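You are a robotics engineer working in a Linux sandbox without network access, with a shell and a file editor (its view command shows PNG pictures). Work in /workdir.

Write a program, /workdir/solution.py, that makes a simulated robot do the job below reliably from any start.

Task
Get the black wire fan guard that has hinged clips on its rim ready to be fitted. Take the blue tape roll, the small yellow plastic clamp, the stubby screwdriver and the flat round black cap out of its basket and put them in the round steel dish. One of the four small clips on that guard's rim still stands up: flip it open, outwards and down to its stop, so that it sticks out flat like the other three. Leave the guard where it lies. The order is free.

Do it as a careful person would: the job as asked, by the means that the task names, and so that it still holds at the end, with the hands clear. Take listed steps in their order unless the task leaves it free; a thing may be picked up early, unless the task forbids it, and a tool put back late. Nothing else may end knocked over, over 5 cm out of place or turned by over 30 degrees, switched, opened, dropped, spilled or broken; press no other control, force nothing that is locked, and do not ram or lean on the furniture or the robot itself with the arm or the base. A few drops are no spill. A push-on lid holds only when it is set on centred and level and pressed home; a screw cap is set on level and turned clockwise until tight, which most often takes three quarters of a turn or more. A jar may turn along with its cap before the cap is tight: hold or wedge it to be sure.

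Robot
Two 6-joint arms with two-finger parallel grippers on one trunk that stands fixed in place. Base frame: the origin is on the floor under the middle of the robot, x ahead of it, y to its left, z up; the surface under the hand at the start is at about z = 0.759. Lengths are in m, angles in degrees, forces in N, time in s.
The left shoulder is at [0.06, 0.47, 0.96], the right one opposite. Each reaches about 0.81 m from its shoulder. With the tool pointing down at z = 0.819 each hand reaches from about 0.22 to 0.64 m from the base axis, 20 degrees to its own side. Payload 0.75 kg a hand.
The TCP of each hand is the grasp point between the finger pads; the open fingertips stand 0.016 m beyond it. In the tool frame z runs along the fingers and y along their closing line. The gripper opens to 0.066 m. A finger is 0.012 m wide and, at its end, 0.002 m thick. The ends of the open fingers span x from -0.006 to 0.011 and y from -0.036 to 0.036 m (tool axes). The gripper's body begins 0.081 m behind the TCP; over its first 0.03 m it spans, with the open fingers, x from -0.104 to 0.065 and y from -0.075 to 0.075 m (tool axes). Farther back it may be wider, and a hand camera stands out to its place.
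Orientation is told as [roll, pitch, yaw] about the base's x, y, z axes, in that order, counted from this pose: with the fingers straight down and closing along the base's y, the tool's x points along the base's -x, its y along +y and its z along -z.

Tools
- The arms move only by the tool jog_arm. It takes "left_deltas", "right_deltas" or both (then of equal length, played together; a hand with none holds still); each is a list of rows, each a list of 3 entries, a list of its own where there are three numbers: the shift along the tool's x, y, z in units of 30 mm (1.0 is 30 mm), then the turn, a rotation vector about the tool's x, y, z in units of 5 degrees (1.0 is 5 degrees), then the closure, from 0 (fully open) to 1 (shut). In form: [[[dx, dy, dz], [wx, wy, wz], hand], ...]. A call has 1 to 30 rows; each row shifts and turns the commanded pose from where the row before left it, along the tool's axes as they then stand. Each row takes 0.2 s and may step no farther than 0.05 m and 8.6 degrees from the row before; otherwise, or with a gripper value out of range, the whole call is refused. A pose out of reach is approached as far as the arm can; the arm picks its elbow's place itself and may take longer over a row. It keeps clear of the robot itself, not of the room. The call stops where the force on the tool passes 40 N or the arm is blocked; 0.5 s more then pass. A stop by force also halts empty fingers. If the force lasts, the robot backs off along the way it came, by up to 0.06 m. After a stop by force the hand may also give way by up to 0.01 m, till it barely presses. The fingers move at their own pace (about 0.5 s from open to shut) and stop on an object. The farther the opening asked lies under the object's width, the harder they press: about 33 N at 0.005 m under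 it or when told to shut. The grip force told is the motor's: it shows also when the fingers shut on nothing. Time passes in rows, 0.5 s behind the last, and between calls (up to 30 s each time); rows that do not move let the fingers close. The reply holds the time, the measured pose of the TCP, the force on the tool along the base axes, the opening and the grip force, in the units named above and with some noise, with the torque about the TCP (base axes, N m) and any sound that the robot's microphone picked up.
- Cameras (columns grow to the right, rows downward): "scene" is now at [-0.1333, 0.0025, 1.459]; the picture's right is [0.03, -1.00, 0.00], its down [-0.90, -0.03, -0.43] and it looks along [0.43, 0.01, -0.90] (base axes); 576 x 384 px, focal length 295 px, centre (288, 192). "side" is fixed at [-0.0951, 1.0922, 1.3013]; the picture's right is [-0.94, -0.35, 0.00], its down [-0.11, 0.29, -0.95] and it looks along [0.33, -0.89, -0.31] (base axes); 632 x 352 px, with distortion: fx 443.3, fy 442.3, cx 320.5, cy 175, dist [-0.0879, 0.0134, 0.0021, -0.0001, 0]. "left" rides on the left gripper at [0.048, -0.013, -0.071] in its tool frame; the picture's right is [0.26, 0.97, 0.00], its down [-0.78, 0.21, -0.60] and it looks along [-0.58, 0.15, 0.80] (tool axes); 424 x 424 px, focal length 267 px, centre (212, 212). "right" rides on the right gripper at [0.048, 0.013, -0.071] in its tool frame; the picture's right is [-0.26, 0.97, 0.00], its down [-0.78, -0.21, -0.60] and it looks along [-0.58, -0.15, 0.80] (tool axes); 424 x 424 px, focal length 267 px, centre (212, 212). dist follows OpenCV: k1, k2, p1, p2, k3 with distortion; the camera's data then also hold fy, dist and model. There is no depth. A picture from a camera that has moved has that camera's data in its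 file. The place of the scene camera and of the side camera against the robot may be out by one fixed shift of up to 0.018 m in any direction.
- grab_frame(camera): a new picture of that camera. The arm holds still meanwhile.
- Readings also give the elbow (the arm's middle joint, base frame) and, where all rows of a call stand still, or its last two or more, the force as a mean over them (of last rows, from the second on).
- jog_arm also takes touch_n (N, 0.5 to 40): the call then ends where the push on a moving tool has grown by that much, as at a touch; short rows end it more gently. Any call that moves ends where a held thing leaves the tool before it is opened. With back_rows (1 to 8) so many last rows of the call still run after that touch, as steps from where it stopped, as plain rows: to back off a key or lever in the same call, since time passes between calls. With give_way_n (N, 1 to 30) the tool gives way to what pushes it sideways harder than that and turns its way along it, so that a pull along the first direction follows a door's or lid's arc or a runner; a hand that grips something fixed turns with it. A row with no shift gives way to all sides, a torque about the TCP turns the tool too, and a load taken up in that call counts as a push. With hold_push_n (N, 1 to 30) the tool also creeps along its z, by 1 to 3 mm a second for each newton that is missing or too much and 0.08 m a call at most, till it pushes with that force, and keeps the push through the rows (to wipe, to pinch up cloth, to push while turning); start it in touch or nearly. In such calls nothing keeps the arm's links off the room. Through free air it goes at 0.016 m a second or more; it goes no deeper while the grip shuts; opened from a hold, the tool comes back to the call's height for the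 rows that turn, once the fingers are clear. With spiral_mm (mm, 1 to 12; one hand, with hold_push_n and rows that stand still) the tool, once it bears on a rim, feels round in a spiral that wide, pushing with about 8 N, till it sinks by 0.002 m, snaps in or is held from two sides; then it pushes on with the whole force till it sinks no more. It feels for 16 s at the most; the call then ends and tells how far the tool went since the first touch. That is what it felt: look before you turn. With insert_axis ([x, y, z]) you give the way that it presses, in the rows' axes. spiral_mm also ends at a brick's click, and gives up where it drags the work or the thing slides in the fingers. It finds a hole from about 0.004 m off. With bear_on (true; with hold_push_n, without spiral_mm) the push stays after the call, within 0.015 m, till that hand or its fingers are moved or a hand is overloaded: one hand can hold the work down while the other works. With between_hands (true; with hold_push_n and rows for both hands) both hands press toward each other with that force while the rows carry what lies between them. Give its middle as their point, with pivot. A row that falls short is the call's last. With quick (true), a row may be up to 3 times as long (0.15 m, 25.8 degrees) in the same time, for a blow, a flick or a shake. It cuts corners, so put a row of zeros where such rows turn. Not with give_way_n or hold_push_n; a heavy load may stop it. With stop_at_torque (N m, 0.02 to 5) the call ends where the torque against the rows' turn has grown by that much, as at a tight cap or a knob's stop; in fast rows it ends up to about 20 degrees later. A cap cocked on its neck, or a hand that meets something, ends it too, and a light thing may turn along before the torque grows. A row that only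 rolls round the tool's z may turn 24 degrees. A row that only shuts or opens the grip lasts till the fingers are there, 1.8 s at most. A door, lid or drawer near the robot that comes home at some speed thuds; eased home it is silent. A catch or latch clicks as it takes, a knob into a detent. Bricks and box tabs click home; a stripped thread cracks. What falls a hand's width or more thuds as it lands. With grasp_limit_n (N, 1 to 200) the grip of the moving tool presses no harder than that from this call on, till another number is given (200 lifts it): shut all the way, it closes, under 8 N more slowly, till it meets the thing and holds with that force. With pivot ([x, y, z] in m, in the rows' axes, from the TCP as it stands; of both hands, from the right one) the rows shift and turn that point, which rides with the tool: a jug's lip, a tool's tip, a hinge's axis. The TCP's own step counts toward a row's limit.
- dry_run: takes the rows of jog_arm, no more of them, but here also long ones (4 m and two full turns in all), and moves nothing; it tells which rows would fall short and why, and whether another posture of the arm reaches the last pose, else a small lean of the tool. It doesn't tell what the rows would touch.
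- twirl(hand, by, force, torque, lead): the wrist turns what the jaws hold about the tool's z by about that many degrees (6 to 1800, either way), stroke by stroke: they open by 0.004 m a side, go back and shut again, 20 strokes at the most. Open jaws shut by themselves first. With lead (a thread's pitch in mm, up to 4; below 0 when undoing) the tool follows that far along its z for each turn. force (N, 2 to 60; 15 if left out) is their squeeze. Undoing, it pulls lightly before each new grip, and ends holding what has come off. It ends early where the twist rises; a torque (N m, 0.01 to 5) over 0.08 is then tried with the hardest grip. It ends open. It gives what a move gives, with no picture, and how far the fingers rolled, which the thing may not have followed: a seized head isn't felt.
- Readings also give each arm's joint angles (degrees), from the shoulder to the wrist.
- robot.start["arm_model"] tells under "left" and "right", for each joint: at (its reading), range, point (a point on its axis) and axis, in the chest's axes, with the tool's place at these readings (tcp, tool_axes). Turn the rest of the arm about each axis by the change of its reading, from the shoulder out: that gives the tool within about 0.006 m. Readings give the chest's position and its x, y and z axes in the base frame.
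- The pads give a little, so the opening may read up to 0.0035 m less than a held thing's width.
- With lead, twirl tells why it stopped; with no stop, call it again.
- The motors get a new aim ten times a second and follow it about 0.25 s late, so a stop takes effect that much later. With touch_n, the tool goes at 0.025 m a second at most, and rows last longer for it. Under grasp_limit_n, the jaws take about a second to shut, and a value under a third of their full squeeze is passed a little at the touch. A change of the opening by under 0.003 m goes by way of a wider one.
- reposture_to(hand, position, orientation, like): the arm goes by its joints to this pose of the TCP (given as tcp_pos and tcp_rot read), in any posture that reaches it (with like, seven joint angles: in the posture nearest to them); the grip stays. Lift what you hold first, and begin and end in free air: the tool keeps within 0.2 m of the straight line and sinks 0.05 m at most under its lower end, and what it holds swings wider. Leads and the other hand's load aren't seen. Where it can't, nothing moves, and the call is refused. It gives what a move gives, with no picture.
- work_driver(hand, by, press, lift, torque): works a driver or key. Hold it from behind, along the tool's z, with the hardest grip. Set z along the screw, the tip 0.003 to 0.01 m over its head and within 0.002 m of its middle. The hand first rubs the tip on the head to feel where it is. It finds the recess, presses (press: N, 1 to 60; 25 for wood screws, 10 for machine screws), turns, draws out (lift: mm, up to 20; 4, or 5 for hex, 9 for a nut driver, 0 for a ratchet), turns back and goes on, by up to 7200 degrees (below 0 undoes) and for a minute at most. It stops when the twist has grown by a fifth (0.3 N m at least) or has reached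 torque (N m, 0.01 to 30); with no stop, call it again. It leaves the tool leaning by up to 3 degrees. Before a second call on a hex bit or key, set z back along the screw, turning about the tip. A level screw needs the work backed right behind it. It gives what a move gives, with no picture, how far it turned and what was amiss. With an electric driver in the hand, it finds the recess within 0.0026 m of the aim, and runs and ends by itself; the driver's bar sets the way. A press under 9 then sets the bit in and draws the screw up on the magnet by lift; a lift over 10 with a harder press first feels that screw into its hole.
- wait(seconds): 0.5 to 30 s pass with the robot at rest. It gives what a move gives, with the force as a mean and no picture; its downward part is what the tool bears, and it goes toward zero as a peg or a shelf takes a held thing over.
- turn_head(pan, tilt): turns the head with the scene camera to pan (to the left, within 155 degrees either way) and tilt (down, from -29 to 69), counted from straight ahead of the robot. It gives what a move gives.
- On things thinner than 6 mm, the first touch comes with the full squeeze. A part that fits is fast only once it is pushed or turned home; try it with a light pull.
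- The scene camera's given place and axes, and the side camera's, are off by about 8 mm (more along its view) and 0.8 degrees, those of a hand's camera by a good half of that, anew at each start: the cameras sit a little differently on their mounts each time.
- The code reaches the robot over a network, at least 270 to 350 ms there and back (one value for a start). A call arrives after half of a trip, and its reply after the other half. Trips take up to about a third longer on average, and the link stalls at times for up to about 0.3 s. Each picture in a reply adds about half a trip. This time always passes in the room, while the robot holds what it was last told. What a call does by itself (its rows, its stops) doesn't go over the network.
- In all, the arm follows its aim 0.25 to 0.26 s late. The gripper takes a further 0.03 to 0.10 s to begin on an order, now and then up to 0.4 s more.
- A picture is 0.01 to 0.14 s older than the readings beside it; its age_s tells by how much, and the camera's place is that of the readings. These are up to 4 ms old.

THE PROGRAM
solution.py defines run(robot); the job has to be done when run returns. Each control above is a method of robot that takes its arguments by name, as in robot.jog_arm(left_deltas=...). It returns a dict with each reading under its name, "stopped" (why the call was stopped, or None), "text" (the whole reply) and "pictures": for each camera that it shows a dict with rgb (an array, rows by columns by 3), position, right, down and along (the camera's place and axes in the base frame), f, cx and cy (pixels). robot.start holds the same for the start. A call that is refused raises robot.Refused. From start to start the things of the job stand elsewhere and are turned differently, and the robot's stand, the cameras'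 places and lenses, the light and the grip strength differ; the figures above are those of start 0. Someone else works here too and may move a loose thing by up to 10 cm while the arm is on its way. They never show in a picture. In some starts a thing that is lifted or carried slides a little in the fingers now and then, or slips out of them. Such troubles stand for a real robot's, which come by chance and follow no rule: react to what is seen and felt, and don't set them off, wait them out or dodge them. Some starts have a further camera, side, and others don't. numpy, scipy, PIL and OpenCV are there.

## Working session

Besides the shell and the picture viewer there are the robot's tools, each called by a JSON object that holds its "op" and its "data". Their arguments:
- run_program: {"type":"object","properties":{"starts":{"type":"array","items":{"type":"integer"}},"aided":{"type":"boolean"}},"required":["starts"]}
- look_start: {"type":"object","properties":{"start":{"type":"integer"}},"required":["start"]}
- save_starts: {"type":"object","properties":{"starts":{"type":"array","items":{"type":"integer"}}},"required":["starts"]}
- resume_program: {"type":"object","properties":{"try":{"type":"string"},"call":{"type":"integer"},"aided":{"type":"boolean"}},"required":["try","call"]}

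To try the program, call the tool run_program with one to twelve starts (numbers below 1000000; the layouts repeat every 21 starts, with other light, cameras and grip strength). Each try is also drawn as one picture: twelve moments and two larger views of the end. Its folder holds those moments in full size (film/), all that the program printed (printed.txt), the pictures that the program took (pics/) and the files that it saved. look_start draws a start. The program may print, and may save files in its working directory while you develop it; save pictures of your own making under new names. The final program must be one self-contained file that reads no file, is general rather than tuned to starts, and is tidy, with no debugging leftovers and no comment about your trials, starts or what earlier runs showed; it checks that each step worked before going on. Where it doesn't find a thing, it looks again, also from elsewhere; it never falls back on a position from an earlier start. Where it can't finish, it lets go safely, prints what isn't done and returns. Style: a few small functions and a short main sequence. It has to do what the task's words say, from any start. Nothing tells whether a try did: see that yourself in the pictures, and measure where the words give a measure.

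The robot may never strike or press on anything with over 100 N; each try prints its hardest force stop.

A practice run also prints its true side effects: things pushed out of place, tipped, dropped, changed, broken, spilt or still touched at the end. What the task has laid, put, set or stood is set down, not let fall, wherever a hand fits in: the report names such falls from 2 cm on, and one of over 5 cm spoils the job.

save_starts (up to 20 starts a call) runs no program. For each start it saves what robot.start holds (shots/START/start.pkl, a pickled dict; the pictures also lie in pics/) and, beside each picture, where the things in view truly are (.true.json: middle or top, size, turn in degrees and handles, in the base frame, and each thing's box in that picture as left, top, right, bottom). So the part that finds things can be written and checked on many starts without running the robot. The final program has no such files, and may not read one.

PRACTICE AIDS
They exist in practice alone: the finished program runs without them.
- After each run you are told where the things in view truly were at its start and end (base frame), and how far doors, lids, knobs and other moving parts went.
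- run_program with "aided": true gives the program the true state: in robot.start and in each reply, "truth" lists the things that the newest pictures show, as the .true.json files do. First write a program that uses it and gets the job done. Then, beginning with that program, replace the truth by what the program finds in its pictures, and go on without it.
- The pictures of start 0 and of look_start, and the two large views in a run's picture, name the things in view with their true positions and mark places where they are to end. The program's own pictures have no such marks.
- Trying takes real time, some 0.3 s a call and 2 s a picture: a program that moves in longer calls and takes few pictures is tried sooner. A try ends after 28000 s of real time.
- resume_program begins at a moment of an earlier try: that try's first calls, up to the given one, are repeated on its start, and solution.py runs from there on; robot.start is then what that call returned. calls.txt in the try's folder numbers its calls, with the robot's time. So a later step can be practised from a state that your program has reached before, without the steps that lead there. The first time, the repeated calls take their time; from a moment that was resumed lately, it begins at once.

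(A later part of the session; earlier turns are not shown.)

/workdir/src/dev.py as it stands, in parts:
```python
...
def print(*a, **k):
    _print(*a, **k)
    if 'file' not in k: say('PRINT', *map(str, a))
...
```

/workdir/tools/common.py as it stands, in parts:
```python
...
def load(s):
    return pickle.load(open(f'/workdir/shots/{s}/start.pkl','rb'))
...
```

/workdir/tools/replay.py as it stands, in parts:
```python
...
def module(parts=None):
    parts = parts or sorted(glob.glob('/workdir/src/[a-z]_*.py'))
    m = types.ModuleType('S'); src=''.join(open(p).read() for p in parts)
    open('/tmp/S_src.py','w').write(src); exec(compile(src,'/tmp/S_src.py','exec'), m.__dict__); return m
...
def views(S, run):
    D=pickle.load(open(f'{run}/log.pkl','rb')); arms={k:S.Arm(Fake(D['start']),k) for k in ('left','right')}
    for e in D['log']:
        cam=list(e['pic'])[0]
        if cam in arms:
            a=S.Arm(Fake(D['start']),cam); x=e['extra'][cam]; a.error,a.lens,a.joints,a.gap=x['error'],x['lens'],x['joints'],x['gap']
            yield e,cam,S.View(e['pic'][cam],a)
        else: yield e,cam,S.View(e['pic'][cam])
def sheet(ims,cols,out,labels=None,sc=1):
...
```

```bash
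cd /workdir; cat > tools/show.sh <<'E'
#!/bin/bash
# show.sh run from to  : compact log
awk -v a=${2:-0} -v b=${3:-9999} '{n=$1; gsub(/\[/,"",n); if(n+0>=a && n+0<=b) print}' runs/$1/dev.txt | sed -E "s/'(centre|yaw|tilt|now|n)': //g; s/ +/ /g" | cut -c1-${W:-200}
E
chmod +x tools/show.sh; tools/show.sh 008_start18 0 30 | grep -v 'seek\|dish'; echo; tools/show.sh 008_start8 0 100 | grep 'mark\|PRINT\|rings\|CAL\|clips\|CLIP'
```

```text
[1 3s] mv l [0.28 0.52 0.979 0. 0. ] err [-1.8 -1.8 3.5] [-0.1 1. ] gap 0.066 F (11.4 1.3 4.8) elb 126
[2 7s] mv r [ 0.28 -0.52 0.979 0. 0. ] err [-0.6 3.3 -2.7] [-0.3 -0. ] gap 0.066 F (0.5 1.6 6.4) elb 126
[4 9s] clips [255. 139. 345. 65.]
[4 9s] CHART True (0.4457 0.5991) [0.41 0.108] [ 0.354 -0.138] {[0.41, 0.13, 0.784], 0.0, 0, 1} {[0.358, -0.114, 0.78], -96.0, 0, 4}
[5 15s] mv r [0.306 0.006 0.92 0.776 0. ] err [-1.1 -4. -3.7] [ 0.2 -0.8] gap 0.066 F (-4.4 -10.8 1.2) elb 53
[7 17s] mv r [ 0.37 -0.025 0.9 1.276 0. ] err [-0.6 0.5 -1.6] [0.2 0.1] gap 0.066 F (-12.0 -16.7 -0.9) elb 53
[8 17s] rings 467 [31.6991 0.6441 14.0155 -4.8959 0.9534]
[8 17s] rings 468 [ 0.017 0.0076 0.0067 -0.0014 0.0017]
[8 17s] CAL right [ 0.0443 0.0151 -0.0624] [1.8172 0.0373] [ 0.004 -0.0289 0.001 ]
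[9 20s] mv r [ 0.335 -0.16 0.9 0.846 0. ] err [-0.9 0.8 -1.1] [-0.1 -0.1] gap 0.066 F (10.1 14.7 -1.4) elb 91
[11 25s] mv r [ 0.28 -0.52 0.979 -0. 0. ] err [-2.1 2. 0.7] [-0.1 1. ] gap 0.066 F (3.7 1.3 -8.5) elb 128
[12 29s] mv l [ 0.397 0.154 0.96 -1.303 0. ] err [-0.4 1.4 -8.3] [ 0. -0.9] gap 0.066 F (-13.9 13.6 -4.7) elb 75
[14 32s] mv l [ 0.37 0.12 0.94 -0.303 0. ] err [ 1.7 0.6 -2.5] [-0.3 -0.2] gap 0.066 F (4.5 -3.9 5.8) elb 76
[15 32s] rings 358 [-30.6343 12.5941 -6.7022 -12.1131 0.0602]
[15 32s] rings 358 [-0.0913 0.0766 -0.0055 -0.0494 0.0007]
[15 32s] CAL left [ 0.0449 -0.0129 -0.0698] [-1.7604 0.726 ] [-0.0067 -0.0302 0.0001]
[16 36s] mv l [ 0.352 -0.011 0.857 -0.262 0.2 ] err [ 0.4 1.1 -1.7] [ 0.1 -0.1] gap 0.066 F (-9.4 15.9 1.3) elb 71
[17 36s] rings 117 [17.8811 -2.5233 6.9358 4.7682 0.5105]
[17 36s] mark 254.0 0 0.539 {[0.377, -0.001, 0.815], 0.0, 17}
[18 38s] mv l [ 0.378 -0.003 0.837 6.021 0.2 ] err [ 0.9 0.6 -0.3] [0.2 0. ] gap 0.0 F (0.3 -2.2 5.8) elb 70
[19 40s] mv l [ 0.378 -0.003 0.82 6.021 0.2 ] err [ 0.2 -0.6 0.2] [0. 0.1] gap 0.0 F (2.9 -3.5 5.5) elb 71
[20 44s] mv l [ 0.369 -0.036 0.799 6.021 0.2 ] err [ 1.1 -0.5 1.2] [-0.1 0.1] gap 0.0 F (3.6 -4.6 4.8) elb 62
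[21 46s] mv l [ 0.37 -0.036 0.852 -0.263 0.203] err [ 0.8 0.3 -2.4] [ 0.2 -0.2] gap 0.0 F (-1.5 3.5 -8.3) elb 59
[22 47s] mv l [ 0.35 -0.01 0.857 -0.262 0.2 ] err [ 0.1 -1.3 2.4] [-0.4 0.1] gap 0.066 F (12.7 -20.1 -1.1) elb 71
[23 47s] rings 120 [ 4.7667 -0.3753 0.8686 1.2044 0.8528]
[23 47s] mark 259.0 105 0.5321 {[0.375, -0.009, 0.799], 84.5, 23}
[23 47s] CLIP {[0.375, -0.009, 0.799], 84.5, 23} {[0.41, 0.13, 0.784], 0.0, 0, 23}
[23 47s] PLAN black cap (left (0.0 0.0) [0.4492 0.0576 4.7124] [0.422 0.049 3.927]) (0.3619 12.975 0.2585)
[24 52s] mv l [ 0.449 0.058 0.83 -1.571 0. ] err [-0.5 -0. -0. ] [0.3 0.4] gap 0.066 F (-15.0 14.0 0.5) elb 58
[26 54s] mv l [0.451 0.056 0.801 4.712 0. ] err [-0.2 0.7 0.4] [-0. -0.1] gap 0.066 F (-12.8 15.1 3.1) elb 57
[27 56s] mv l [0.451 0.056 0.787 4.712 0. ] err [-1. 0.1 0.8] [-0.1 -0. ] gap 0.066 F (5.0 -4.4 5.1) elb 58
[28 58s] mv l [0.451 0.056 0.775 4.712 0. ] err [-2. 1.9 -2.5] [ 0.1 -0.5] gap 0.066 F (-9.9 9.7 4.3) elb 58
[29 59s] mv l [0.451 0.056 0.765 4.712 0. ] err [ 0. -0.2 2.5] [ 0.2 -0.1] gap 0.0657 F (-15.3 15.2 6.4) elb 58
[30 60s] mv l [0.451 0.056 0.759 4.712 0. ] err [ 1. -1.3 6.4] [0.2 0.3] gap 0.0658 F (3.0 -2.0 11.4) elb 58

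[4 9s] clips [256. 140. 66. 346.]
[8 18s] rings 416 [ -6.8415 -11.877 -4.7311 -1.2746 -1.7304]
[8 18s] rings 416 [-0.0067 -0.0479 -0.0058 -0.0113 -0.0126]
[8 18s] CAL right [ 0.0509 0.0101 -0.072 ] [-0.3924 -0.6832] [-0.0067 0.0047 -0.0017]
[15 33s] rings 397 [ 48.6906 -16.3488 10.2757 16.3501 0.682 ]
[15 33s] rings 397 [ 0.1212 -0.0201 0.0317 0.0371 -0.0061]
[15 33s] CAL left [ 0.0497 -0.0107 -0.0702] [ 2.7967 -0.9379] [0.0043 0.0244 0.0007]
[17 37s] rings 128 [-11.4041 6.83 -7.9429 -7.1271 1.8366]
[17 37s] mark 252.0 0 0.102 {[0.327, -0.001, 0.815], 0.0, 17}
[17 37s] PRINT Trouble: the clip is not where it was
[20 43s] clips [256. 140. 346. 66.]
[24 52s] rings 396 [-2.3839 -1.3927 -1.0752 0.2409 -0.3333]
[24 52s] rings 396 [-0.0029 -0.0072 -0.0014 -0.0009 -0.0022]
[24 52s] CAL right [ 0.0511 0.0101 -0.072 ] [-0.5291 -0.7634] [-0.0078 0.005 -0.0021]
[31 67s] rings 353 [ 4.189 -4.1261 0.7967 2.2749 0.8916]
[31 67s] rings 353 [ 0.0063 0.0002 0.0028 -0.0002 -0.0009]
[31 67s] CAL left [ 0.0499 -0.0107 -0.0702] [ 3.0371 -1.1743] [0.0051 0.0267 0.0016]
[33 71s] rings 127 [-13.0176 12.6753 -8.1028 -9.1551 1.2935]
[33 71s] mark 251.0 0 0.0508 {[0.327, -0.001, 0.815], 0.0, 33}
[33 71s] PRINT Trouble: the clip is not where it was
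[36 77s] clips [256. 140. 346. 66.]
[40 86s] rings 400 [0.4189 2.7023 0.1075 0.7132 0.5 ]
[40 86s] rings 400 [0.0028 0.0111 0.0017 0.0021 0.0033]
[40 86s] CAL right [ 0.0511 0.0101 -0.0722] [-0.505 -0.608] [-0.0077 0.0057 -0.0016]
[47 101s] rings 396 [-3.9703 7.1913 0.8418 -3.4325 0.466 ]
[47 101s] rings 396 [ 0.0186 0.0635 0.0227 -0.0163 0.0044]
[47 101s] CAL left [ 0.0499 -0.0107 -0.0702] [ 2.8107 -0.7586] [0.006 0.0232 0.002 ]
[49 104s] rings 127 [-8.1955 6.5178 -8.7545 -5.7651 0.762 ]
[49 104s] mark 252.0 0 0.1282 {[0.327, -0.001, 0.815], 0.0, 49}
[49 104s] PRINT Trouble: the clip is not where it was
[52 111s] clips [256. 140. 346. 66.]
[56 120s] rings 394 [-1.0064 -2.931 -0.2329 -0.5695 -0.5344]
[56 120s] rings 394 [-0.0042 -0.0138 -0.0021 -0.0021 -0.0043]
[56 120s] CAL right [ 0.0511 0.0101 -0.072 ] [-0.5629 -0.7767] [-0.0079 0.0051 -0.0021]
[63 134s] rings 367 [-1.1686 -1.2943 -0.7523 0.0861 -0.2969]
[63 134s] rings 368 [-0.0189 -0.0256 -0.0129 0.0041 -0.0017]
[63 134s] CAL left [ 0.0499 -0.0107 -0.0702] [ 2.7426 -0.8342] [0.0052 0.0233 0.0017]
[65 138s] rings 131 [-7.301 6.9266 -7.8554 -5.7723 0.8893]
[65 138s] mark 251.0 0 0.3161 {[0.327, -0.001, 0.815], 0.0, 65}
[71 150s] rings 137 [-0.1959 2.8595 0.0001 0.3799 0.1294]
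[71 150s] mark 253.0 105 0.5608 {[0.325, -0.009, 0.797], 90.0, 71}
[71 150s] CLIP {[0.325, -0.009, 0.797], 90.0, 71} {[0.36, 0.13, 0.784], 0.0, 0, 71}
[78 167s] PRINT Trouble: the fingers do not get down beside the black cap
[83 176s] clips [256. 140. 66. 346.]
[87 185s] rings 436 [ 5.9739 0.9053 1.606 -0.5556 -0.3806]
[87 185s] rings 436 [ 0.0042 -0.0036 0.0011 -0.0018 -0.001 ]
[87 185s] CAL right [ 0.0511 0.0101 -0.0722] [-0.2204 -0.725 ] [-0.0043 0.0045 -0.0025]
[94 200s] rings 344 [ 9.2392 -17.2303 -0.234 7.8225 -2.0417]
[94 200s] rings 343 [ 0.1152 0.3491 0.1208 -0.0841 0.0321]
[94 200s] CAL left [ 0.0501 -0.0107 -0.0708] [ 2.8491 -1.2408] [0.0052 0.0256 0.0007]
```

```bash
cd /workdir; for s in 0 2 6 8 12 18; do echo == $s; tools/show.sh 008_start$s | grep 'mark\|CLIP'; done; tools/show.sh 008_start6 0 60 | grep 'black cap' | grep -v '0.064'; tools/show.sh 008_start2 | grep -B3 'PRINT Tr' | grep -v ' mv '
```

```text
== 0
[17 34s] mark 253.0 0 0.5883 {[0.327, 0.099, 0.815], 0.0, 17}
[23 46s] mark 255.0 105 0.5598 {[0.324, 0.091, 0.797], 90.0, 23}
[23 46s] CLIP {[0.324, 0.091, 0.797], 90.0, 23} {[0.361, 0.23, 0.784], -1.0, 0, 23}
== 2
[17 36s] mark 256.0 0 0.5303 {[0.377, 0.049, 0.815], 0.0, 17}
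[23 47s] mark 257.0 105 0.5077 {[0.375, 0.041, 0.797], 90.0, 23}
[23 47s] CLIP {[0.375, 0.041, 0.797], 90.0, 23} {[0.41, 0.18, 0.784], 0.0, 0, 23}
== 6
[12 27s] mark 259.0 0 0.5364 {[0.327, -0.201, 0.815], 0.0, 12}
[18 38s] mark 260.0 105 0.54 {[0.325, -0.209, 0.797], 90.0, 18}
[18 38s] CLIP {[0.325, -0.209, 0.797], 90.0, 18} {[0.36, -0.07, 0.784], 0.0, 0, 18}
== 8
[17 37s] mark 252.0 0 0.102 {[0.327, -0.001, 0.815], 0.0, 17}
[33 71s] mark 251.0 0 0.0508 {[0.327, -0.001, 0.815], 0.0, 33}
[49 104s] mark 252.0 0 0.1282 {[0.327, -0.001, 0.815], 0.0, 49}
[65 138s] mark 251.0 0 0.3161 {[0.327, -0.001, 0.815], 0.0, 65}
[71 150s] mark 253.0 105 0.5608 {[0.325, -0.009, 0.797], 90.0, 71}
[71 150s] CLIP {[0.325, -0.009, 0.797], 90.0, 71} {[0.36, 0.13, 0.784], 0.0, 0, 71}
== 12
[17 36s] mark 251.0 0 0.5498 {[0.377, 0.099, 0.815], 0.0, 17}
[23 48s] mark 252.0 105 0.4849 {[0.374, 0.09, 0.797], 90.0, 23}
[23 48s] CLIP {[0.374, 0.09, 0.797], 90.0, 23} {[0.411, 0.229, 0.784], -1.0, 0, 23}
== 18
[17 36s] mark 254.0 0 0.539 {[0.377, -0.001, 0.815], 0.0, 17}
[23 47s] mark 259.0 105 0.5321 {[0.375, -0.009, 0.799], 84.5, 23}
[23 47s] CLIP {[0.375, -0.009, 0.799], 84.5, 23} {[0.41, 0.13, 0.784], 0.0, 0, 23}
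[10 22s] seek black cap [ 0.37 -0.078 0. ] 0.16 -> [ 0.412 -0.126 0. ] 0.721 {[0.4, -0.12, 0.768], -90.0, 2, 10}
[18 38s] PLAN black cap (right (3.1416 0.0) [ 0.412 -0.126 4.7124] [ 0.4253 -0.4008 10.9956]) (0.2738 0.7424 0.6314)
[20 44s] seek black cap [ 0.412 -0.126 4.7124] 0.05 -> None 0.4387 {[0.4, -0.12, 0.768], -90.0, 2, 20}
[20 44s] PRINT Trouble: the black cap is not where it was
[29 63s] seek black cap [ 0.37 -0.078 0. ] 0.16 -> [ 0.4112 -0.126 0. ] 0.7311 {[0.4, -0.12, 0.768], -90.0, 2, 29}
[29 63s] PLAN black cap (right (3.1416 0.0) [ 0.4112 -0.126 4.7124] [ 0.4273 -0.4008 10.9956]) (0.2735 0.7409 0.6299)
[31 68s] seek black cap [ 0.4112 -0.126 4.7124] 0.05 -> None 0.4438 {[0.4, -0.12, 0.768], -90.0, 2, 31}
[31 68s] PRINT Trouble: the black cap is not where it was
[40 88s] seek black cap [ 0.37 -0.078 0. ] 0.16 -> [ 0.412 -0.126 0. ] 0.7342 {[0.4, -0.12, 0.768], -90.0, 2, 40}
[40 88s] PLAN black cap (right (3.1416 0.0) [ 0.412 -0.126 4.7124] [ 0.4263 -0.4008 10.9956]) (0.275 0.7419 0.6309)
[42 93s] seek black cap [ 0.412 -0.126 4.7124] 0.05 -> None 0.4134 {[0.4, -0.12, 0.768], -90.0, 2, 42}
[42 93s] PRINT Trouble: the black cap is not where it was
[51 112s] seek black cap [ 0.37 -0.078 0. ] 0.16 -> [ 0.4112 -0.126 0. ] 0.7393 {[0.4, -0.12, 0.768], -90.0, 2, 51}
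[51 112s] PLAN black cap (right (3.1416 0.0) [ 0.4112 -0.126 4.7124] [ 0.4263 -0.4018 10.9956]) (0.2741 0.7416 0.6306)
[53 118s] seek black cap [ 0.4112 -0.126 4.7124] 0.05 -> None 0.439 {[0.4, -0.12, 0.768], -90.0, 2, 53}
[53 118s] PRINT Trouble: the black cap is not where it was
[23 47s] PLAN black cap (left (0.0 0.2) [0.4504 0.1456 4.7124] [ 0.353 -0.0135 4.9742]) (0.5385 13.9573 0.3927)
[25 52s] seek black cap [0.4504 0.1456 4.7124] 0.05 -> None 0.468 {[0.45, 0.129, 0.768], -90.0, 2, 25}
[25 52s] PRINT Trouble: the black cap is not where it was
--
[89 173s] lower left 1.9
[90 174s] grip left 0.0 0.0
[90 174s] PRINT Trouble: the yellow clamp is not in the fingers
--
[154 294s] lower left -0.9
[155 295s] grip left 0.0 0.0336
[156 297s] STOPPED stopped in row 6 (left hand): the held thing left the tool; the commanded pose is now the measured one | time_s: 297.3;left_tcp_pos: [0.4172, 0.2087, 0.8409];left_tcp_rot: [3.4, -2.
[156 297s] PRINT Trouble: the left arm stopped: stopped in row 6 (left hand): the held thing left the tool; the commanded pose is now the measured one
```

```bash
cd /workdir; export OMP_NUM_THREADS=1; cat > tools/pics.py <<'E'
"""pics.py cols scale run:n,n run:n ...  -> /tmp/a.png"""
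import sys; sys.path.insert(0,'/workdir/tools')
from replay import *
S=module(); ims=[];lab=[]
for spec in sys.argv[3:]:
    run,ns=spec.split(':'); ns=list(map(int,ns.split(',')))
    V={e['n']:(e,c,v) for e,c,v in views(S,'/workdir/runs/'+run) if e['n'] in ns}
    for n in ns:
        e,c,v=V[n]; im=v.whole.copy()
        if c!='scene': m=np.isnan(v.rgb[...,0]); im[m]=0.7*im[m]+[60,0,0]
        ims.append(im); lab.append(f'{run} {n} {c}')
sheet(ims,int(sys.argv[1]),'/tmp/a.png',lab,float(sys.argv[2]))
E
python tools/pics.py 4 0.9 008_start8:17,65,71 008_start18:17,23 008_start6:20 008_start2:25 008_start0:17; tools/show.sh 008_start2 80 92;  tools/show.sh 008_start8 71 80
```

```text
[80 155s] dish ([ 0.471 -0.094] 0.6934) [-5. 9.] {[0.461, -0.11, 0.78], 13.0, 0, 80}
[80 155s] seek black cap [ 0.4904 -0.069 9.4248] 0.02 -> [ 0.4864 -0.0722 9.4248] 0.724 {[0.48, -0.087, 0.777], -122.0, 0, 80}
[80 155s] PLAN yellow clamp (left (0.0 0.0) [0.3704 0.1436 5.4978] [0.328 0.0125 4.6832]) (0.0115 6.2538 0.1031)
[81 160s] mv r [ 0.28 -0.52 0.979 -0. 0. ] err [-1.3 2.1 3.8] [0.1 1.4] gap 0.066 F (2.4 0.4 -7.9) elb 128
[82 164s] mv l [ 0.37 0.144 0.83 -0.785 0. ] err [-0.9 0.6 -4.1] [ 0.1 -0.7] gap 0.066 F (-11.1 14.4 0.8) elb 88
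[83 164s] seek yellow clamp [0.3704 0.1436 5.4978] 0.05 -> [0.3716 0.1404 5.4978] 0.9117 {[0.371, 0.127, 0.767], -45.0, 3, 83}
[84 166s] mv l [0.372 0.14 0.801 5.498 0. ] err [ 0.2 1.1 -0.5] [ 0. -0.4] gap 0.032 F (3.1 -2.3 5.2) elb 88
[85 168s] mv l [0.372 0.14 0.787 5.498 0. ] err [-0. -0.1 -1.1] [-0.1 0.2] gap 0.032 F (2.9 -2.1 6.1) elb 89
[86 169s] mv l [0.372 0.14 0.775 5.498 0. ] err [ 0.6 0.2 -1.2] [-0.1 0.2] gap 0.032 F (1.0 -2.8 4.6) elb 89
[87 170s] mv l [0.372 0.14 0.765 5.498 0. ] err [ 1. -0.2 2.6] [-0. 0.5] gap 0.0318 F (1.4 0.1 9.7) elb 90
[88 172s] mv l [0.372 0.14 0.759 5.498 0. ] err [ 2.8 -2.5 7.9] [0.2 0.9] gap 0.0318 F (-9.0 11.4 15.3) elb 89
[89 173s] mv l [0.372 0.14 0.767 5.498 0. ] err [ 0.1 -0.7 1. ] [-0.3 -0. ] gap 0.032 F (2.0 -1.8 -5.7) elb 89
[89 173s] lower left 1.9
[90 174s] grip left 0.0 0.0
[90 174s] PRINT Trouble: the yellow clamp is not in the fingers
[91 176s] grip left 0.007 0.006
[92 178s] mv l [ 0.371 0.14 0.83 -0.79 0.001] err [-0.2 -0.2 -2.7] [-0.1 -0.2] gap 0.006 F (-0.2 1.0 -9.2) elb 87
[71 150s] rings 137 [-0.1959 2.8595 0.0001 0.3799 0.1294]
[71 150s] mark 253.0 105 0.5608 {[0.325, -0.009, 0.797], 90.0, 71}
[71 150s] CLIP {[0.325, -0.009, 0.797], 90.0, 71} {[0.36, 0.13, 0.784], 0.0, 0, 71}
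[71 150s] PLAN black cap (right (3.1416 0.4) [0.396 0.084 3.927] [ 0.347 -0.1384 3.927 ]) (3.7701 1.8249 1.7139)
[72 155s] mv l [0.28 0.52 0.979 0. 0. ] err [-1. -1.6 -0.7] [0. 0.1] gap 0.0656 F (-10.1 -2.5 -7.4) elb 126
[73 160s] mv r [0.379 0.067 0.83 0.785 0.4 ] err [ 4.5 -4.6 -14.5] [-0.3 -1.4] gap 0.0659 F (-11.4 -21.1 1.4) elb 59
[74 160s] seek black cap [0.396 0.084 3.927] 0.05 -> [0.3948 0.0828 3.927 ] 0.6906 {[0.4, 0.08, 0.768], -90.0, 2, 74}
[75 162s] mv r [0.395 0.083 0.803 7.069 0.4 ] err [-0.5 0.2 -2.6] [ 0.2 -0.5] gap 0.0659 F (-10.3 -18.7 3.1) elb 50
[76 164s] mv r [0.395 0.083 0.789 7.069 0.4 ] err [-1.1 -0.2 1.1] [ 0.3 -0. ] gap 0.0659 F (0.7 2.2 4.8) elb 52
[77 166s] mv r [0.395 0.083 0.777 7.069 0.4 ] err [2. 2.2 4.4] [-0.1 1. ] gap 0.0659 F (2.2 1.1 5.1) elb 52
[78 167s] mv r [0.395 0.083 0.781 7.069 0.4 ] err [-0.1 0.1 -0.9] [-0.3 0.2] gap 0.0659 F (-1.1 -3.6 -8.1) elb 52
[78 167s] lower right 14.4
[78 167s] PRINT Trouble: the fingers do not get down beside the black cap
[79 168s] grip right 0.0729 0.0659
[80 170s] mv r [0.395 0.084 0.83 0.78 0.403] err [-1.3 -1.7 -3.5] [-0. -0.1] gap 0.0659 F (-0.5 -1.9 -7.5) elb 51
```

View /tmp/a.png

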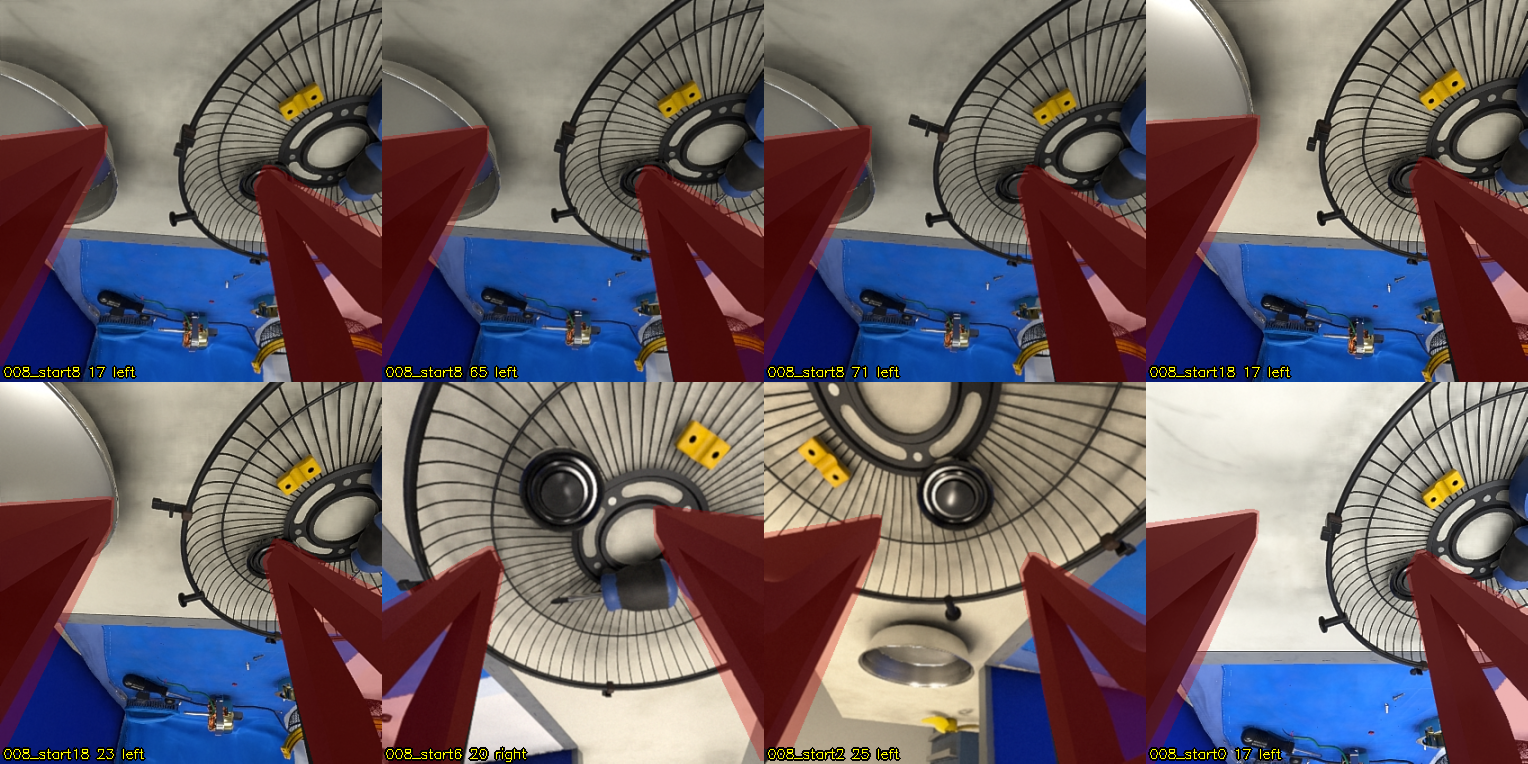

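```bash
cd /workdir; export OMP_NUM_THREADS=1; cat > tools/track.py <<'E'
"""track.py run... : print changes of the true state between pictures"""
import sys,pickle,numpy as np
K={'rear fan guard':'guard','steel parts dish':'dish','base cap':'cap','plain yoke clamp':'clamp','stubby screwdriver':'driver','insulating tape':'tape','left front guard clip':'clip'}
for run in sys.argv[2:]:
    D=pickle.load(open(f'/workdir/runs/{run}/log.pkl','rb')); last={}; print('==',run)
    for e in D['log']:
        out=[]
        for k,s in K.items():
            if sys.argv[1]!='all' and s not in sys.argv[1].split(','): continue
            t=e['truth'].get(k)
            if not t: continue
            v=np.r_[np.array(t['centre'])*1e3,t.get('yaw',t.get('now')),t.get('tilt',0)]
            if s in last and (np.abs(v-last[s])>[2.5,2.5,2.5,2.5,4]).any(): out.append(f'{s} {v.round().astype(int).tolist()} d{(v-last[s]).round().astype(int).tolist()}'); last[s]=v
            last.setdefault(s,v)
        if out: print(e['n'],e['why'][1],e['why'][2],'|',' | '.join(out))
E
python tools/track.py all 008_start12 008_start18 | cut -c1-210; python tools/track.py clamp 008_start2;  python tools/track.py driver,guard,cap 008_start8| cut -c1-210
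```

```text
== 008_start12
23 check_clip open_clip | dish [413, -19, 780, 51, 0] d[-67, 16, 0, 4, 0] | clip [374, 90, 797, 90, 0] d[-3, -9, -18, 90, 0]
50 attempt run | guard [413, 227, 784, -1, 0] d[3, -3, 0, -1, 0] | cap [452, 177, 768, -86, 2] d[2, -3, 0, 4, 0] | clamp [372, 177, 767, -46, 3] d[2, -3, 0, -1, 0] | driver [444, 256, 779, -1, 0] d[4, -4, 0, -1
73 put advance | cap [426, 10, 825, -86, 3] d[-26, -167, 57, 0, 1] | clip [377, 87, 797, 90, 0] d[3, -3, 0, 0, 0]
81 overlook inspect_dish | cap [415, 10, 777, -86, 0] d[-11, 0, -48, 0, -3]
92 put advance | clamp [399, -61, 818, -58, 2] d[27, -238, 51, -12, -1] | clip [382, 87, 797, 90, 0] d[5, 0, 0, 0, 0]
101 overlook inspect_dish | clamp [406, -61, 776, -59, 0] d[7, 0, -42, -1, -2]
114 attempt run | driver [440, 260, 779, 2, 0] d[-4, 4, 0, 3, 0] | tape [361, 255, 773, -88, 2] d[-3, -2, 0, 3, 0]
138 attempt run | driver [438, 258, 779, -1, 22] d[-2, -2, 0, -3, 22]
163 attempt run | clamp [402, -52, 776, -59, 0] d[-4, 9, 0, 0, 0] | driver [385, -7, 794, -114, 42] d[-53, -265, 15, -113, 20] | tape [358, 253, 774, -88, 2] d[-3, -2, 1, 0, 0]
184 put advance | cap [412, 10, 777, -84, 0] d[-3, 0, 0, 2, 0] | driver [385, -14, 793, -117, 24] d[0, -7, -1, -3, -18] | tape [438, -22, 826, -92, 0] d[80, -275, 52, -4, -2]
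193 overlook inspect_dish | tape [439, -19, 788, -93, 10] d[1, 3, -38, -1, 10]
== 008_start18
23 check_clip open_clip | clip [375, -9, 799, 84, 0] d[-2, -8, -16, 84, 0]
45 locate advance | guard [412, 127, 784, 0, 0] d[2, -3, 0, 0, 0] | cap [423, 70, 768, -135, 2] d[-27, -10, 0, -45, 0] | driver [442, 151, 779, 0, 22] d[2, -9, 0, 0, 22] | tape [363, 156, 773, -90, 2] d[3, -4, 
55 put advance | cap [372, -143, 830, 118, 2] d[-51, -213, 62, 253, 0]
65 overlook inspect_dish | cap [373, -144, 777, 119, 0] d[1, -1, -53, 1, -2]
78 put advance | guard [409, 129, 784, 5, 0] d[-3, 2, 0, 5, 0] | clamp [347, -70, 825, -61, 1] d[-23, -150, 58, -16, -2] | driver [437, 155, 779, 4, 22] d[-5, 4, 0, 4, 0] | tape [358, 154, 773, -86, 2] d[-5, -2
89 overlook inspect_dish | clamp [349, -72, 776, -62, 0] d[2, -2, -49, -1, -1]
110 locate advance | driver [400, 94, 779, 58, 22] d[-37, -61, 0, 54, 0]
122 put advance | driver [365, -87, 842, 137, 19] d[-35, -181, 63, 79, -3]
131 overlook inspect_dish | cap [370, -148, 777, 119, 0] d[-3, -4, 0, 0, 0] | driver [364, -93, 789, 145, 22] d[-1, -6, -53, 8, 3]
142 put advance | tape [336, -126, 828, -128, 2] d[-22, -280, 55, -42, 0]
152 overlook inspect_dish | tape [336, -130, 788, -129, 10] d[0, -4, -40, -1, 8]
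== 008_start2
60 locate advance | clamp [371, 127, 767, -45, 3] d[1, -3, 0, 0, 0]
95 attempt run | clamp [461, 125, 767, -18, 3] d[90, -2, 0, 27, 0]
127 locate advance | clamp [367, -25, 762, -18, 0] d[-94, -150, -5, 0, -3]
138 put advance | clamp [421, -126, 826, 71, 1] d[54, -101, 64, 89, 1]
147 overlook inspect_dish | clamp [425, -128, 776, 71, 0] d[4, -2, -50, 0, -1]
== 008_start8
106 put advance | cap [354, -139, 829, -91, 1] d[-46, -219, 61, -1, -1]
115 overlook inspect_dish | cap [353, -140, 777, -91, 0] d[-1, -1, -52, 0, -1]
179 locate advance | driver [273, -98, 775, -86, 0] d[-117, -258, -4, -86, 0]
203 locate advance | driver [349, 77, 779, 47, 3] d[76, 175, 4, 133, 3]
213 put advance | driver [346, -90, 848, 179, 2] d[-3, -167, 69, 132, -1]
223 overlook inspect_dish | driver [351, -95, 800, 176, 18] d[5, -5, -48, -3, 16]
```

```bash
cd /workdir; export OMP_NUM_THREADS=1; tools/show.sh 008_start18 65 78 | grep -v 'seek b\|seek s\|seek t'; echo; tools/show.sh 008_start8 160 223 | grep 'PLAN\|seek stu\|lower\|grip\|dish'; echo;  tools/show.sh 008_start12 23 45 | grep 'PLAN\|dish\|lower\|PRINT';  for s in 2 6 12; do tools/show.sh 008_start$s | grep -B6 STOPPED | grep 'grip\|seek\|lower\|STOP' | cut -c1-150; done
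```

```text
[65 126s] dish ([ 0.36 -0.136] 0.6936) [ 1. -1.] {[0.358, -0.114, 0.78], -96.0, 0, 65}
[65 126s] PLAN yellow clamp (left (0.0 0.2) [0.37 0.0568 5.4978] [ 0.3489 -0.0953 5.2068]) (0.3389 2.1334 1.8541)
[66 131s] mv r [ 0.28 -0.52 0.979 -0. 0. ] err [-3.1 1.4 2.5] [0. 0.9] gap 0.066 F (3.3 0.1 -7.8) elb 127
[67 136s] mv l [ 0.362 0.065 0.83 -0.785 0.2 ] err [-0.8 3.4 -9.8] [ 0.2 -1.5] gap 0.066 F (-9.6 12.3 1.2) elb 94
[68 136s] seek yellow clamp [0.37 0.0568 5.4978] 0.05 -> [0.3736 0.0548 5.4978] 0.9122 {[0.372, 0.078, 0.767], -45.0, 3, 68}
[69 138s] mv l [0.374 0.055 0.802 5.498 0.2 ] err [ 0.3 2.5 -0.9] [-0. -0.3] gap 0.0319 F (-9.9 10.8 3.2) elb 91
[70 140s] mv l [0.374 0.055 0.788 5.498 0.2 ] err [ 0.4 -0.8 0.4] [-0.1 0.3] gap 0.0319 F (3.9 -2.6 5.0) elb 91
[71 141s] mv l [0.374 0.055 0.776 5.498 0.2 ] err [-0.6 -0.7 -0. ] [0. 0.4] gap 0.0319 F (2.5 -3.9 4.6) elb 92
[72 143s] mv l [0.374 0.055 0.766 5.498 0.2 ] err [-0.4 -0.4 1.8] [0. 0.2] gap 0.0319 F (-7.4 8.8 6.0) elb 92
[73 144s] mv l [0.374 0.055 0.76 5.498 0.2 ] err [ 1.9 -2.8 6.4] [0. 0.9] gap 0.0319 F (-10.1 11.9 9.9) elb 92
[74 146s] mv l [0.374 0.055 0.766 5.498 0.2 ] err [ 2. -2.2 2.2] [0. 0.6] gap 0.0319 F (2.3 -2.9 -8.1) elb 91
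[74 146s] lower left 0.4
[75 147s] grip left 0.0 0.0129
[76 149s] mv l [ 0.375 0.053 0.826 -0.785 0.209] err [-1.6 -0. -0.2] [0.1 0.2] gap 0.0129 F (-2.0 1.8 -9.2) elb 90
[77 151s] mv l [ 0.349 -0.095 0.826 -1.076 0.2 ] err [ 0.5 0.1 -1.6] [-0. -0.1] gap 0.0129 F (-14.5 26.8 -1.6) elb 45
[78 151s] dish ([ 0.362 -0.139] 0.5687) [ 2. -3.] {[0.358, -0.114, 0.78], -96.0, 0, 78}

[161 323s] seek stubby screwdriver [0.3656 0.1696 6.1714] 0.05 -> [0.3612 0.1736 6.2214] 0.6995 {[0.388, 0.161, 0.779], 2.0, 0, 161}
[165 330s] lower left -1.4
[166 331s] grip left 0.0 0.0346
[174 345s] lower left -1.5
[175 347s] grip left 0.0416 0.0416
[176 349s] PLAN stubby screwdriver (right (3.1416 0.0) [ 0.2685 -0.053 4.7124] [ 0.354 -0.091 0. ]) (0.6714 1.6341 0.9882)
[179 359s] seek stubby screwdriver [ 0.2685 -0.053 4.7124] 0.05 -> [ 0.2697 -0.075 7.854 ] 0.6818 {[0.273, -0.098, 0.775], -86.0, 0, 179}
[179 359s] PLAN stubby screwdriver (right (0.0 0.0) [ 0.2697 -0.075 7.854 ] [ 0.354 -0.097 0.2618]) (26.4073 0.6897 0.1179)
[181 361s] seek stubby screwdriver [ 0.2697 -0.075 7.854 ] 0.05 -> [ 0.2697 -0.0662 11.0456] 0.7009 {[0.273, -0.098, 0.775], -86.0, 0, 181}
[181 361s] PLAN stubby screwdriver (left (0.0 0.4) [ 0.2697 -0.0662 11.0456] [0.331 0.072 0.7854]) (3.4814 11.9927 1.6171)
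[184 372s] seek stubby screwdriver [ 0.2697 -0.0662 11.0456] 0.05 -> [ 0.2709 -0.0602 10.9956] 0.7192 {[0.273, -0.098, 0.775], -86.0, 0, 184}
[188 378s] lower left 1.0
[189 380s] grip left 0.0 0.0336
[198 397s] lower left -7.3
[199 398s] grip left 0.0406 0.0406
[200 400s] PLAN stubby screwdriver (right (0.0 0.2) [0.331 0.072 0.7854] [ 0.354 -0.097 0.2618]) (0.7665 1.0343 0.4625)
[203 410s] seek stubby screwdriver [0.331 0.072 0.7854] 0.05 -> [0.339 0.0768 4.027 ] 0.5898 {[0.349, 0.077, 0.779], 47.0, 3, 203}
[203 410s] PLAN stubby screwdriver (right (3.1416 0.2) [0.339 0.0768 4.027 ] [ 0.354 -0.088 0. ]) (1.833 2.1761 1.8479)
[205 413s] seek stubby screwdriver [0.339 0.0768 4.027 ] 0.05 -> [0.339 0.0768 3.977 ] 0.5685 {[0.349, 0.077, 0.779], 47.0, 3, 205}
[209 419s] lower right -0.8
[210 421s] grip right 0.0 0.0326
[213 428s] dish ([ 0.377 -0.119] 0.3678) [ 2. -2.] {[0.374, -0.123, 0.78], -17.0, 0, 213}
[219 437s] lower right 0.7
[220 439s] grip right 0.0393 0.0394
[223 446s] dish ([ 0.375 -0.117] 0.5038) [-2. 2.] {[0.374, -0.123, 0.78], -17.0, 0, 223}
[223 446s] seek stubby screwdriver [ 0.354 -0.088 0. ] 0.02 -> [ 0.3688 -0.0896 6.1214] 0.5776 {[0.351, -0.095, 0.8], 176.0, 18, 223}
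[223 446s] PLAN tape roll (left (3.1416 0.0) [0.3132 0.1712 2.0944] [0.331 0.0845 2.0944]) (0.0106 11.1989 0.0042)

[23 48s] PLAN black cap (left (0.0 0.0) [0.4528 0.2008 4.7124] [0.353 0.045 4.9742]) (0.2224 25.4587 0.0611)
[31 62s] lower left 1.4
[38 75s] lower left 23.5
[38 75s] PRINT Trouble: the black cap does not get down
[45 88s] lower left 6.7
[154 294s] lower left -0.9
[155 295s] grip left 0.0 0.0336
[156 297s] STOPPED stopped in row 6 (left hand): the held thing left the tool; the commanded pose is now the measured one | time_s: 297.3;left_tcp_pos
[142 292s] lower right -0.5
[143 293s] grip right 0.0 0.0339
[144 296s] STOPPED stopped in row 6 (right hand): the held thing left the tool; the commanded pose is now the measured one | time_s: 295.7;left_tcp_po
[107 195s] lower left 0.1
[108 196s] grip left 0.0 0.0342
[109 199s] STOPPED stopped in row 6 (left hand): the held thing left the tool; the commanded pose is now the measured one | time_s: 198.9;left_tcp_pos
[131 242s] lower left -0.1
[132 243s] grip left 0.0 0.0339
[133 246s] STOPPED stopped in row 6 (left hand): the held thing left the tool; the commanded pose is now the measured one | time_s: 245.8;left_tcp_pos
[155 289s] lower left 1.0
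[156 290s] grip left 0.0 0.0342
[158 296s] STOPPED stopped in row 11 (left hand): the held thing left the tool; the commanded pose is now the measured one | time_s: 295.7;left_tcp_po
```

```bash
cd /workdir; sed -n '105,111p' runs/008_start12/calls.txt | cut -c1-200; grep STOPPED runs/008_start12/dev.txt | cut -c1-400; tools/show.sh 008_start12 100 110 | grep -v 'seek b\|seek y'; cat > solution.py <<'E'
import numpy as np
def run(robot):
    for i in range(8):
        r = robot.jog_arm(left_deltas=[[[0,0,-0.33],[0,0,0],1.0]]+[[[0,0,0],[0,0,0],1.0]])
        p = robot.grab_frame(camera="left")
        t = [t for t in p['truth'] if 'stubby' in t['name']]
        print(r['left_tcp_pos'], r['left_finger_gap'], r['left_finger_force'], r['stopped'], [(x['centre'],x['yaw'],x['tilt']) for x in t])
E
```

```text
105 191.9 s jog_arm
106 193.6 s jog_arm
107 195.1 s jog_arm
108 196.5 s jog_arm
109 198.9 s jog_arm
110 200.2 s jog_arm
111 201.4 s jog_arm
[109 199s] STOPPED stopped in row 6 (left hand): the held thing left the tool; the commanded pose is now the measured one | time_s: 198.9;left_tcp_pos: [0.4182, 0.2554, 0.8457];left_tcp_rot: [3.4, -11.7, -5.0];left_ft_force: [-0.2, 0.3, -1.1];left_moment: [-0.16, -0.11, 0.01];left_finger_gap: 0.0;left_finger_force: 16.4;le
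[133 246s] STOPPED stopped in row 6 (left hand): the held thing left the tool; the commanded pose is now the measured one | time_s: 245.8;left_tcp_pos: [0.4161, 0.2584, 0.8464];left_tcp_rot: [3.2, -12.1, -5.8];left_ft_force: [0.2, 0.1, 0.2];left_moment: [-0.04, 0.09, 0.04];left_finger_gap: 0.0;left_finger_force: 17.7;left_
[158 296s] STOPPED stopped in row 11 (left hand): the held thing left the tool; the commanded pose is now the measured one | time_s: 295.7;left_tcp_pos: [0.389, -0.0207, 0.8394];left_tcp_rot: [4.2, -9.0, -61.8];left_ft_force: [9.4, -14.4, 2.4];left_moment: [0.4, 0.28, -0.03];left_finger_gap: 0.0;left_finger_force: 22.2;left
[100 184s] mv l [ 0.37 0.064 0.9 -0.919 0. ] err [0.1 0.2 0.7] [0.1 0.6] gap 0.066 F (15.9 -23.2 -1.2) elb 56
[101 184s] dish ([ 0.411 -0.002] 0.7579) [-7. -3.] {[0.412, -0.021, 0.78], 49.0, 0, 101}
[101 184s] PLAN stubby screwdriver (left (0.0 0.2) [ 0.4236 0.2792 -0.15 ] [ 0.3814 0.0047 11.2574]) (0.4556 1.3672 0.5126)
[102 188s] mv l [ 0.412 0.281 0.83 -0.15 0.2 ] err [-0.6 -0.6 5.8] [0.1 0. ] gap 0.066 F (12.8 -9.1 -4.5) elb 112
[103 188s] seek stubby screwdriver [ 0.4236 0.2792 -0.15 ] 0.05 -> [ 0.422 0.2812 -0.05 ] 0.7055 {[0.443, 0.257, 0.779], 1.0, 0, 103}
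[104 190s] mv l [ 0.422 0.281 0.807 -0.05 0.2 ] err [ 0.1 0.3 -0.8] [ 0. -0.1] gap 0.0531 F (-11.2 5.5 4.1) elb 110
[105 192s] mv l [ 0.422 0.281 0.793 -0.05 0.2 ] err [ 0.1 -0.3 0.7] [0.2 0.3] gap 0.0531 F (2.1 0.2 6.2) elb 111
[106 194s] mv l [ 0.422 0.281 0.781 -0.05 0.2 ] err [ 0.5 -0.7 0.5] [0.2 0.1] gap 0.0531 F (1.3 -2.8 5.5) elb 111
[107 195s] mv l [ 0.422 0.281 0.771 -0.05 0.2 ] err [ 0.9 -0.6 0.1] [0.2 0.1] gap 0.0531 F (2.5 -2.2 6.5) elb 111
[107 195s] lower left 0.1
[108 196s] grip left 0.0 0.0342
[109 199s] STOPPED stopped in row 6 (left hand): the held thing left the tool; the commanded pose is now the measured one | time_s: 198.9;left_tcp_pos: [0.4182, 0.2554, 0.8457];left_tcp_rot: [3.4, -11
[109 199s] PRINT Trouble: the left arm stopped: stopped in row 6 (left hand): the held thing left the tool; the commanded pose is now the measured one
[110 200s] grip left 0.007 0.006
```

{"op": "resume_program", "data": {"try": "008_start12", "call": 108, "aided": true}}

```text
start 12: the program ran to its end; ended at 211 s after 16 calls; force stops 0; side effects: stubby driver is still touched; picture: runs/009_start12/film.png
truly, at the start (base frame, m): base cap middle [0.45, 0.18, 0.768], turned -90.0 degrees; steel parts dish middle [0.48, -0.035, 0.78], turned 47.0 degrees; plain yoke clamp middle [0.37, 0.18, 0.767], turned -45.0 degrees; insulating tape middle [0.36, 0.26, 0.773], turned -90.0 degrees; stubby screwdriver middle [0.44, 0.26, 0.779], turned 0.0 degrees; left front guard clip middle [0.377, 0.099, 0.815], turned to 0.0 degrees (shut 0.0, open 90.0); right back guard clip middle [0.468, 0.361, 0.797], turned to 90.0 degrees (shut 0.0, open 90.0); left back guard clip middle [0.3, 0.322, 0.797], turned to 90.0 degrees (shut 0.0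, open 90.0); rear fan guard middle [0.41, 0.23, 0.784], turned 0.0 degrees
truly, at the end (base frame, m): base cap middle [0.415, 0.01, 0.777], turned -86.0 degrees; steel parts dish middle [0.412, -0.021, 0.78], turned 49.0 degrees; plain yoke clamp middle [0.406, -0.061, 0.776], turned -59.0 degrees; insulating tape middle [0.354, 0.251, 0.774], turned -74.0 degrees; stubby screwdriver middle [0.418, 0.26, 0.822], turned 4.0 degrees; left front guard clip middle [0.382, 0.088, 0.797], turned to 90.0 degrees (shut 0.0, open 90.0); rear fan guard middle [0.412, 0.228, 0.784], turned 2.0 degrees; left back guard clip middle [0.299, 0.316, 0.797], turned to 90.0 degrees (shut 0.0, open 90.0); long self-tapping screw middle [0.679, 0.21, 0.763], turned -154.0 degrees; front end shield middle [0.79, 0.301, 0.772], turned -38.0 degrees; worn bearing middle [0.777, 0.392, 0.763], turned -90.0 degrees; fan propeller middle [0.632, -0.601, 0.778], turned -90.0 degrees
truly, parts that move: left front guard clip turns from 0 (shut) to 90 (open) degrees: 0 at the start, 0 to 90 on the way, 90 at the end; right back guard clip turns from 0 (shut) to 90 (open) degrees: 90 at the start, 90 to 90 on the way, 90 at the end; left back guard clip turns from 0 (shut) to 90 (open) degrees: 90 at the start, 90 to 90 on the way, 90 at the end; meter switch turns from 0 (shut) to 90 (open) degrees: 0 at the start, 0 to 0 on the way, 0 at the end
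[0.4151, 0.2567, 0.7844] 0.0342 29.1 None [([0.44, 0.259, 0.779], 1.0, 0)]
[0.4108, 0.258, 0.7894] 0.0339 29.0 None [([0.434, 0.26, 0.78], 2.0, 8)]
[0.4083, 0.2583, 0.7978] 0.0336 28.6 None [([0.432, 0.26, 0.788], 2.0, 8)]
[0.4069, 0.2579, 0.8078] 0.0336 28.2 None [([0.429, 0.26, 0.786], 4.0, 20)]
[0.4042, 0.2576, 0.8171] 0.0336 29.0 None [([0.426, 0.26, 0.795], 4.0, 20)]
[0.4021, 0.2577, 0.826] 0.0336 29.5 None [([0.424, 0.26, 0.804], 4.0, 20)]
[0.3997, 0.258, 0.836] 0.0336 28.8 None [([0.421, 0.26, 0.814], 4.0, 20)]
[0.3968, 0.2584, 0.8438] 0.0336 29.0 None [([0.418, 0.26, 0.822], 4.0, 20)]
```

```bash
cd /workdir; ls runs/009_start12/pics | head -20; python - <<'E'
import cv2,glob,numpy as np
f=sorted(glob.glob('/workdir/runs/009_start12/pics/*left.png'))[-8:]
ims=[cv2.imread(x)[60:360,60:400] for x in f]
cv2.imwrite('/tmp/a.png',np.vstack([np.hstack(ims[:4]),np.hstack(ims[4:8])]))
E
python - <<'E'
import pickle
D=pickle.load(open('/workdir/runs/008_start12/log.pkl','rb'))
print(D['log'][3]['truth']['stubby screwdriver'])
E
```

```text
138_left.json
138_left.png
140_left.json
140_left.png
142_left.json
142_left.png
144_left.json
144_left.png
146_left.json
146_left.png
148_left.json
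148_left.png
151_left.json
151_left.png
153_left.json
153_left.png
{'name': 'stubby screwdriver', 'centre': [0.44, 0.26, 0.779], 'size': [0.095, 0.036, 0.033], 'yaw': 0.0, 'tilt': 0, 'foot_top_z': [0.763, 0.796], 'handles': [[0.414, 0.26, 0.779]], 'n': 10}
```

View /tmp/a.png

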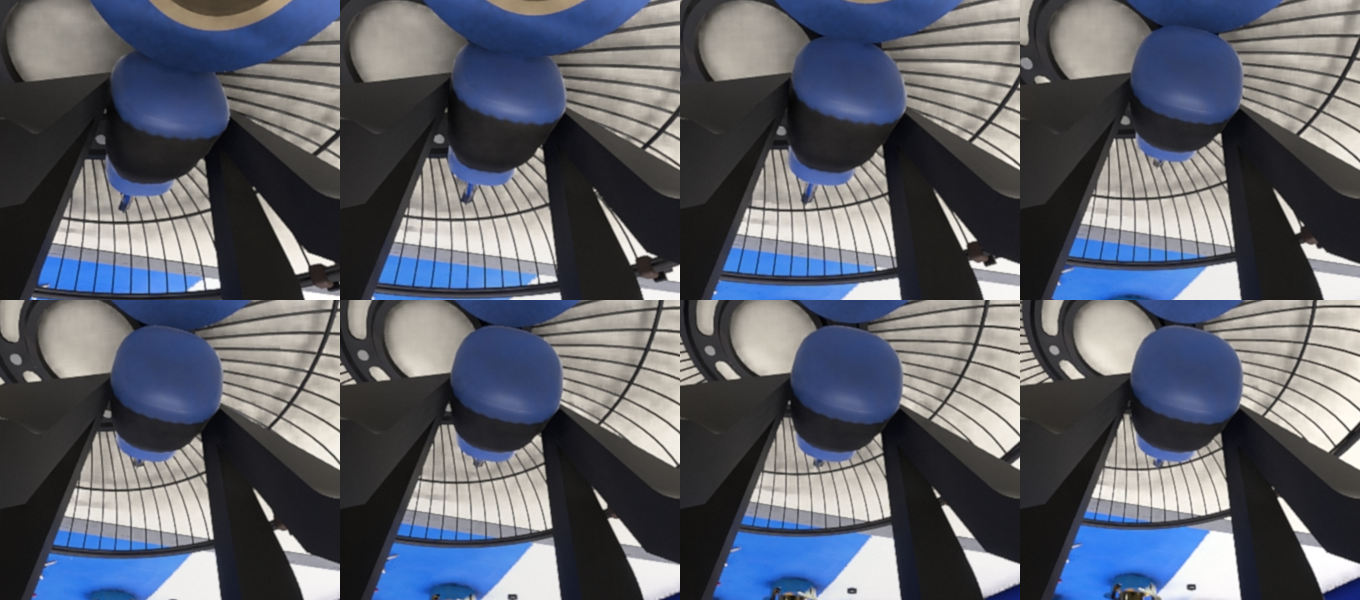

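```bash
cd /workdir; export OMP_NUM_THREADS=1; python tools/pics.py 4 0.9 008_start8:179,181,184,203,205,223 008_start12:163,193
```

```text
(no output)
```

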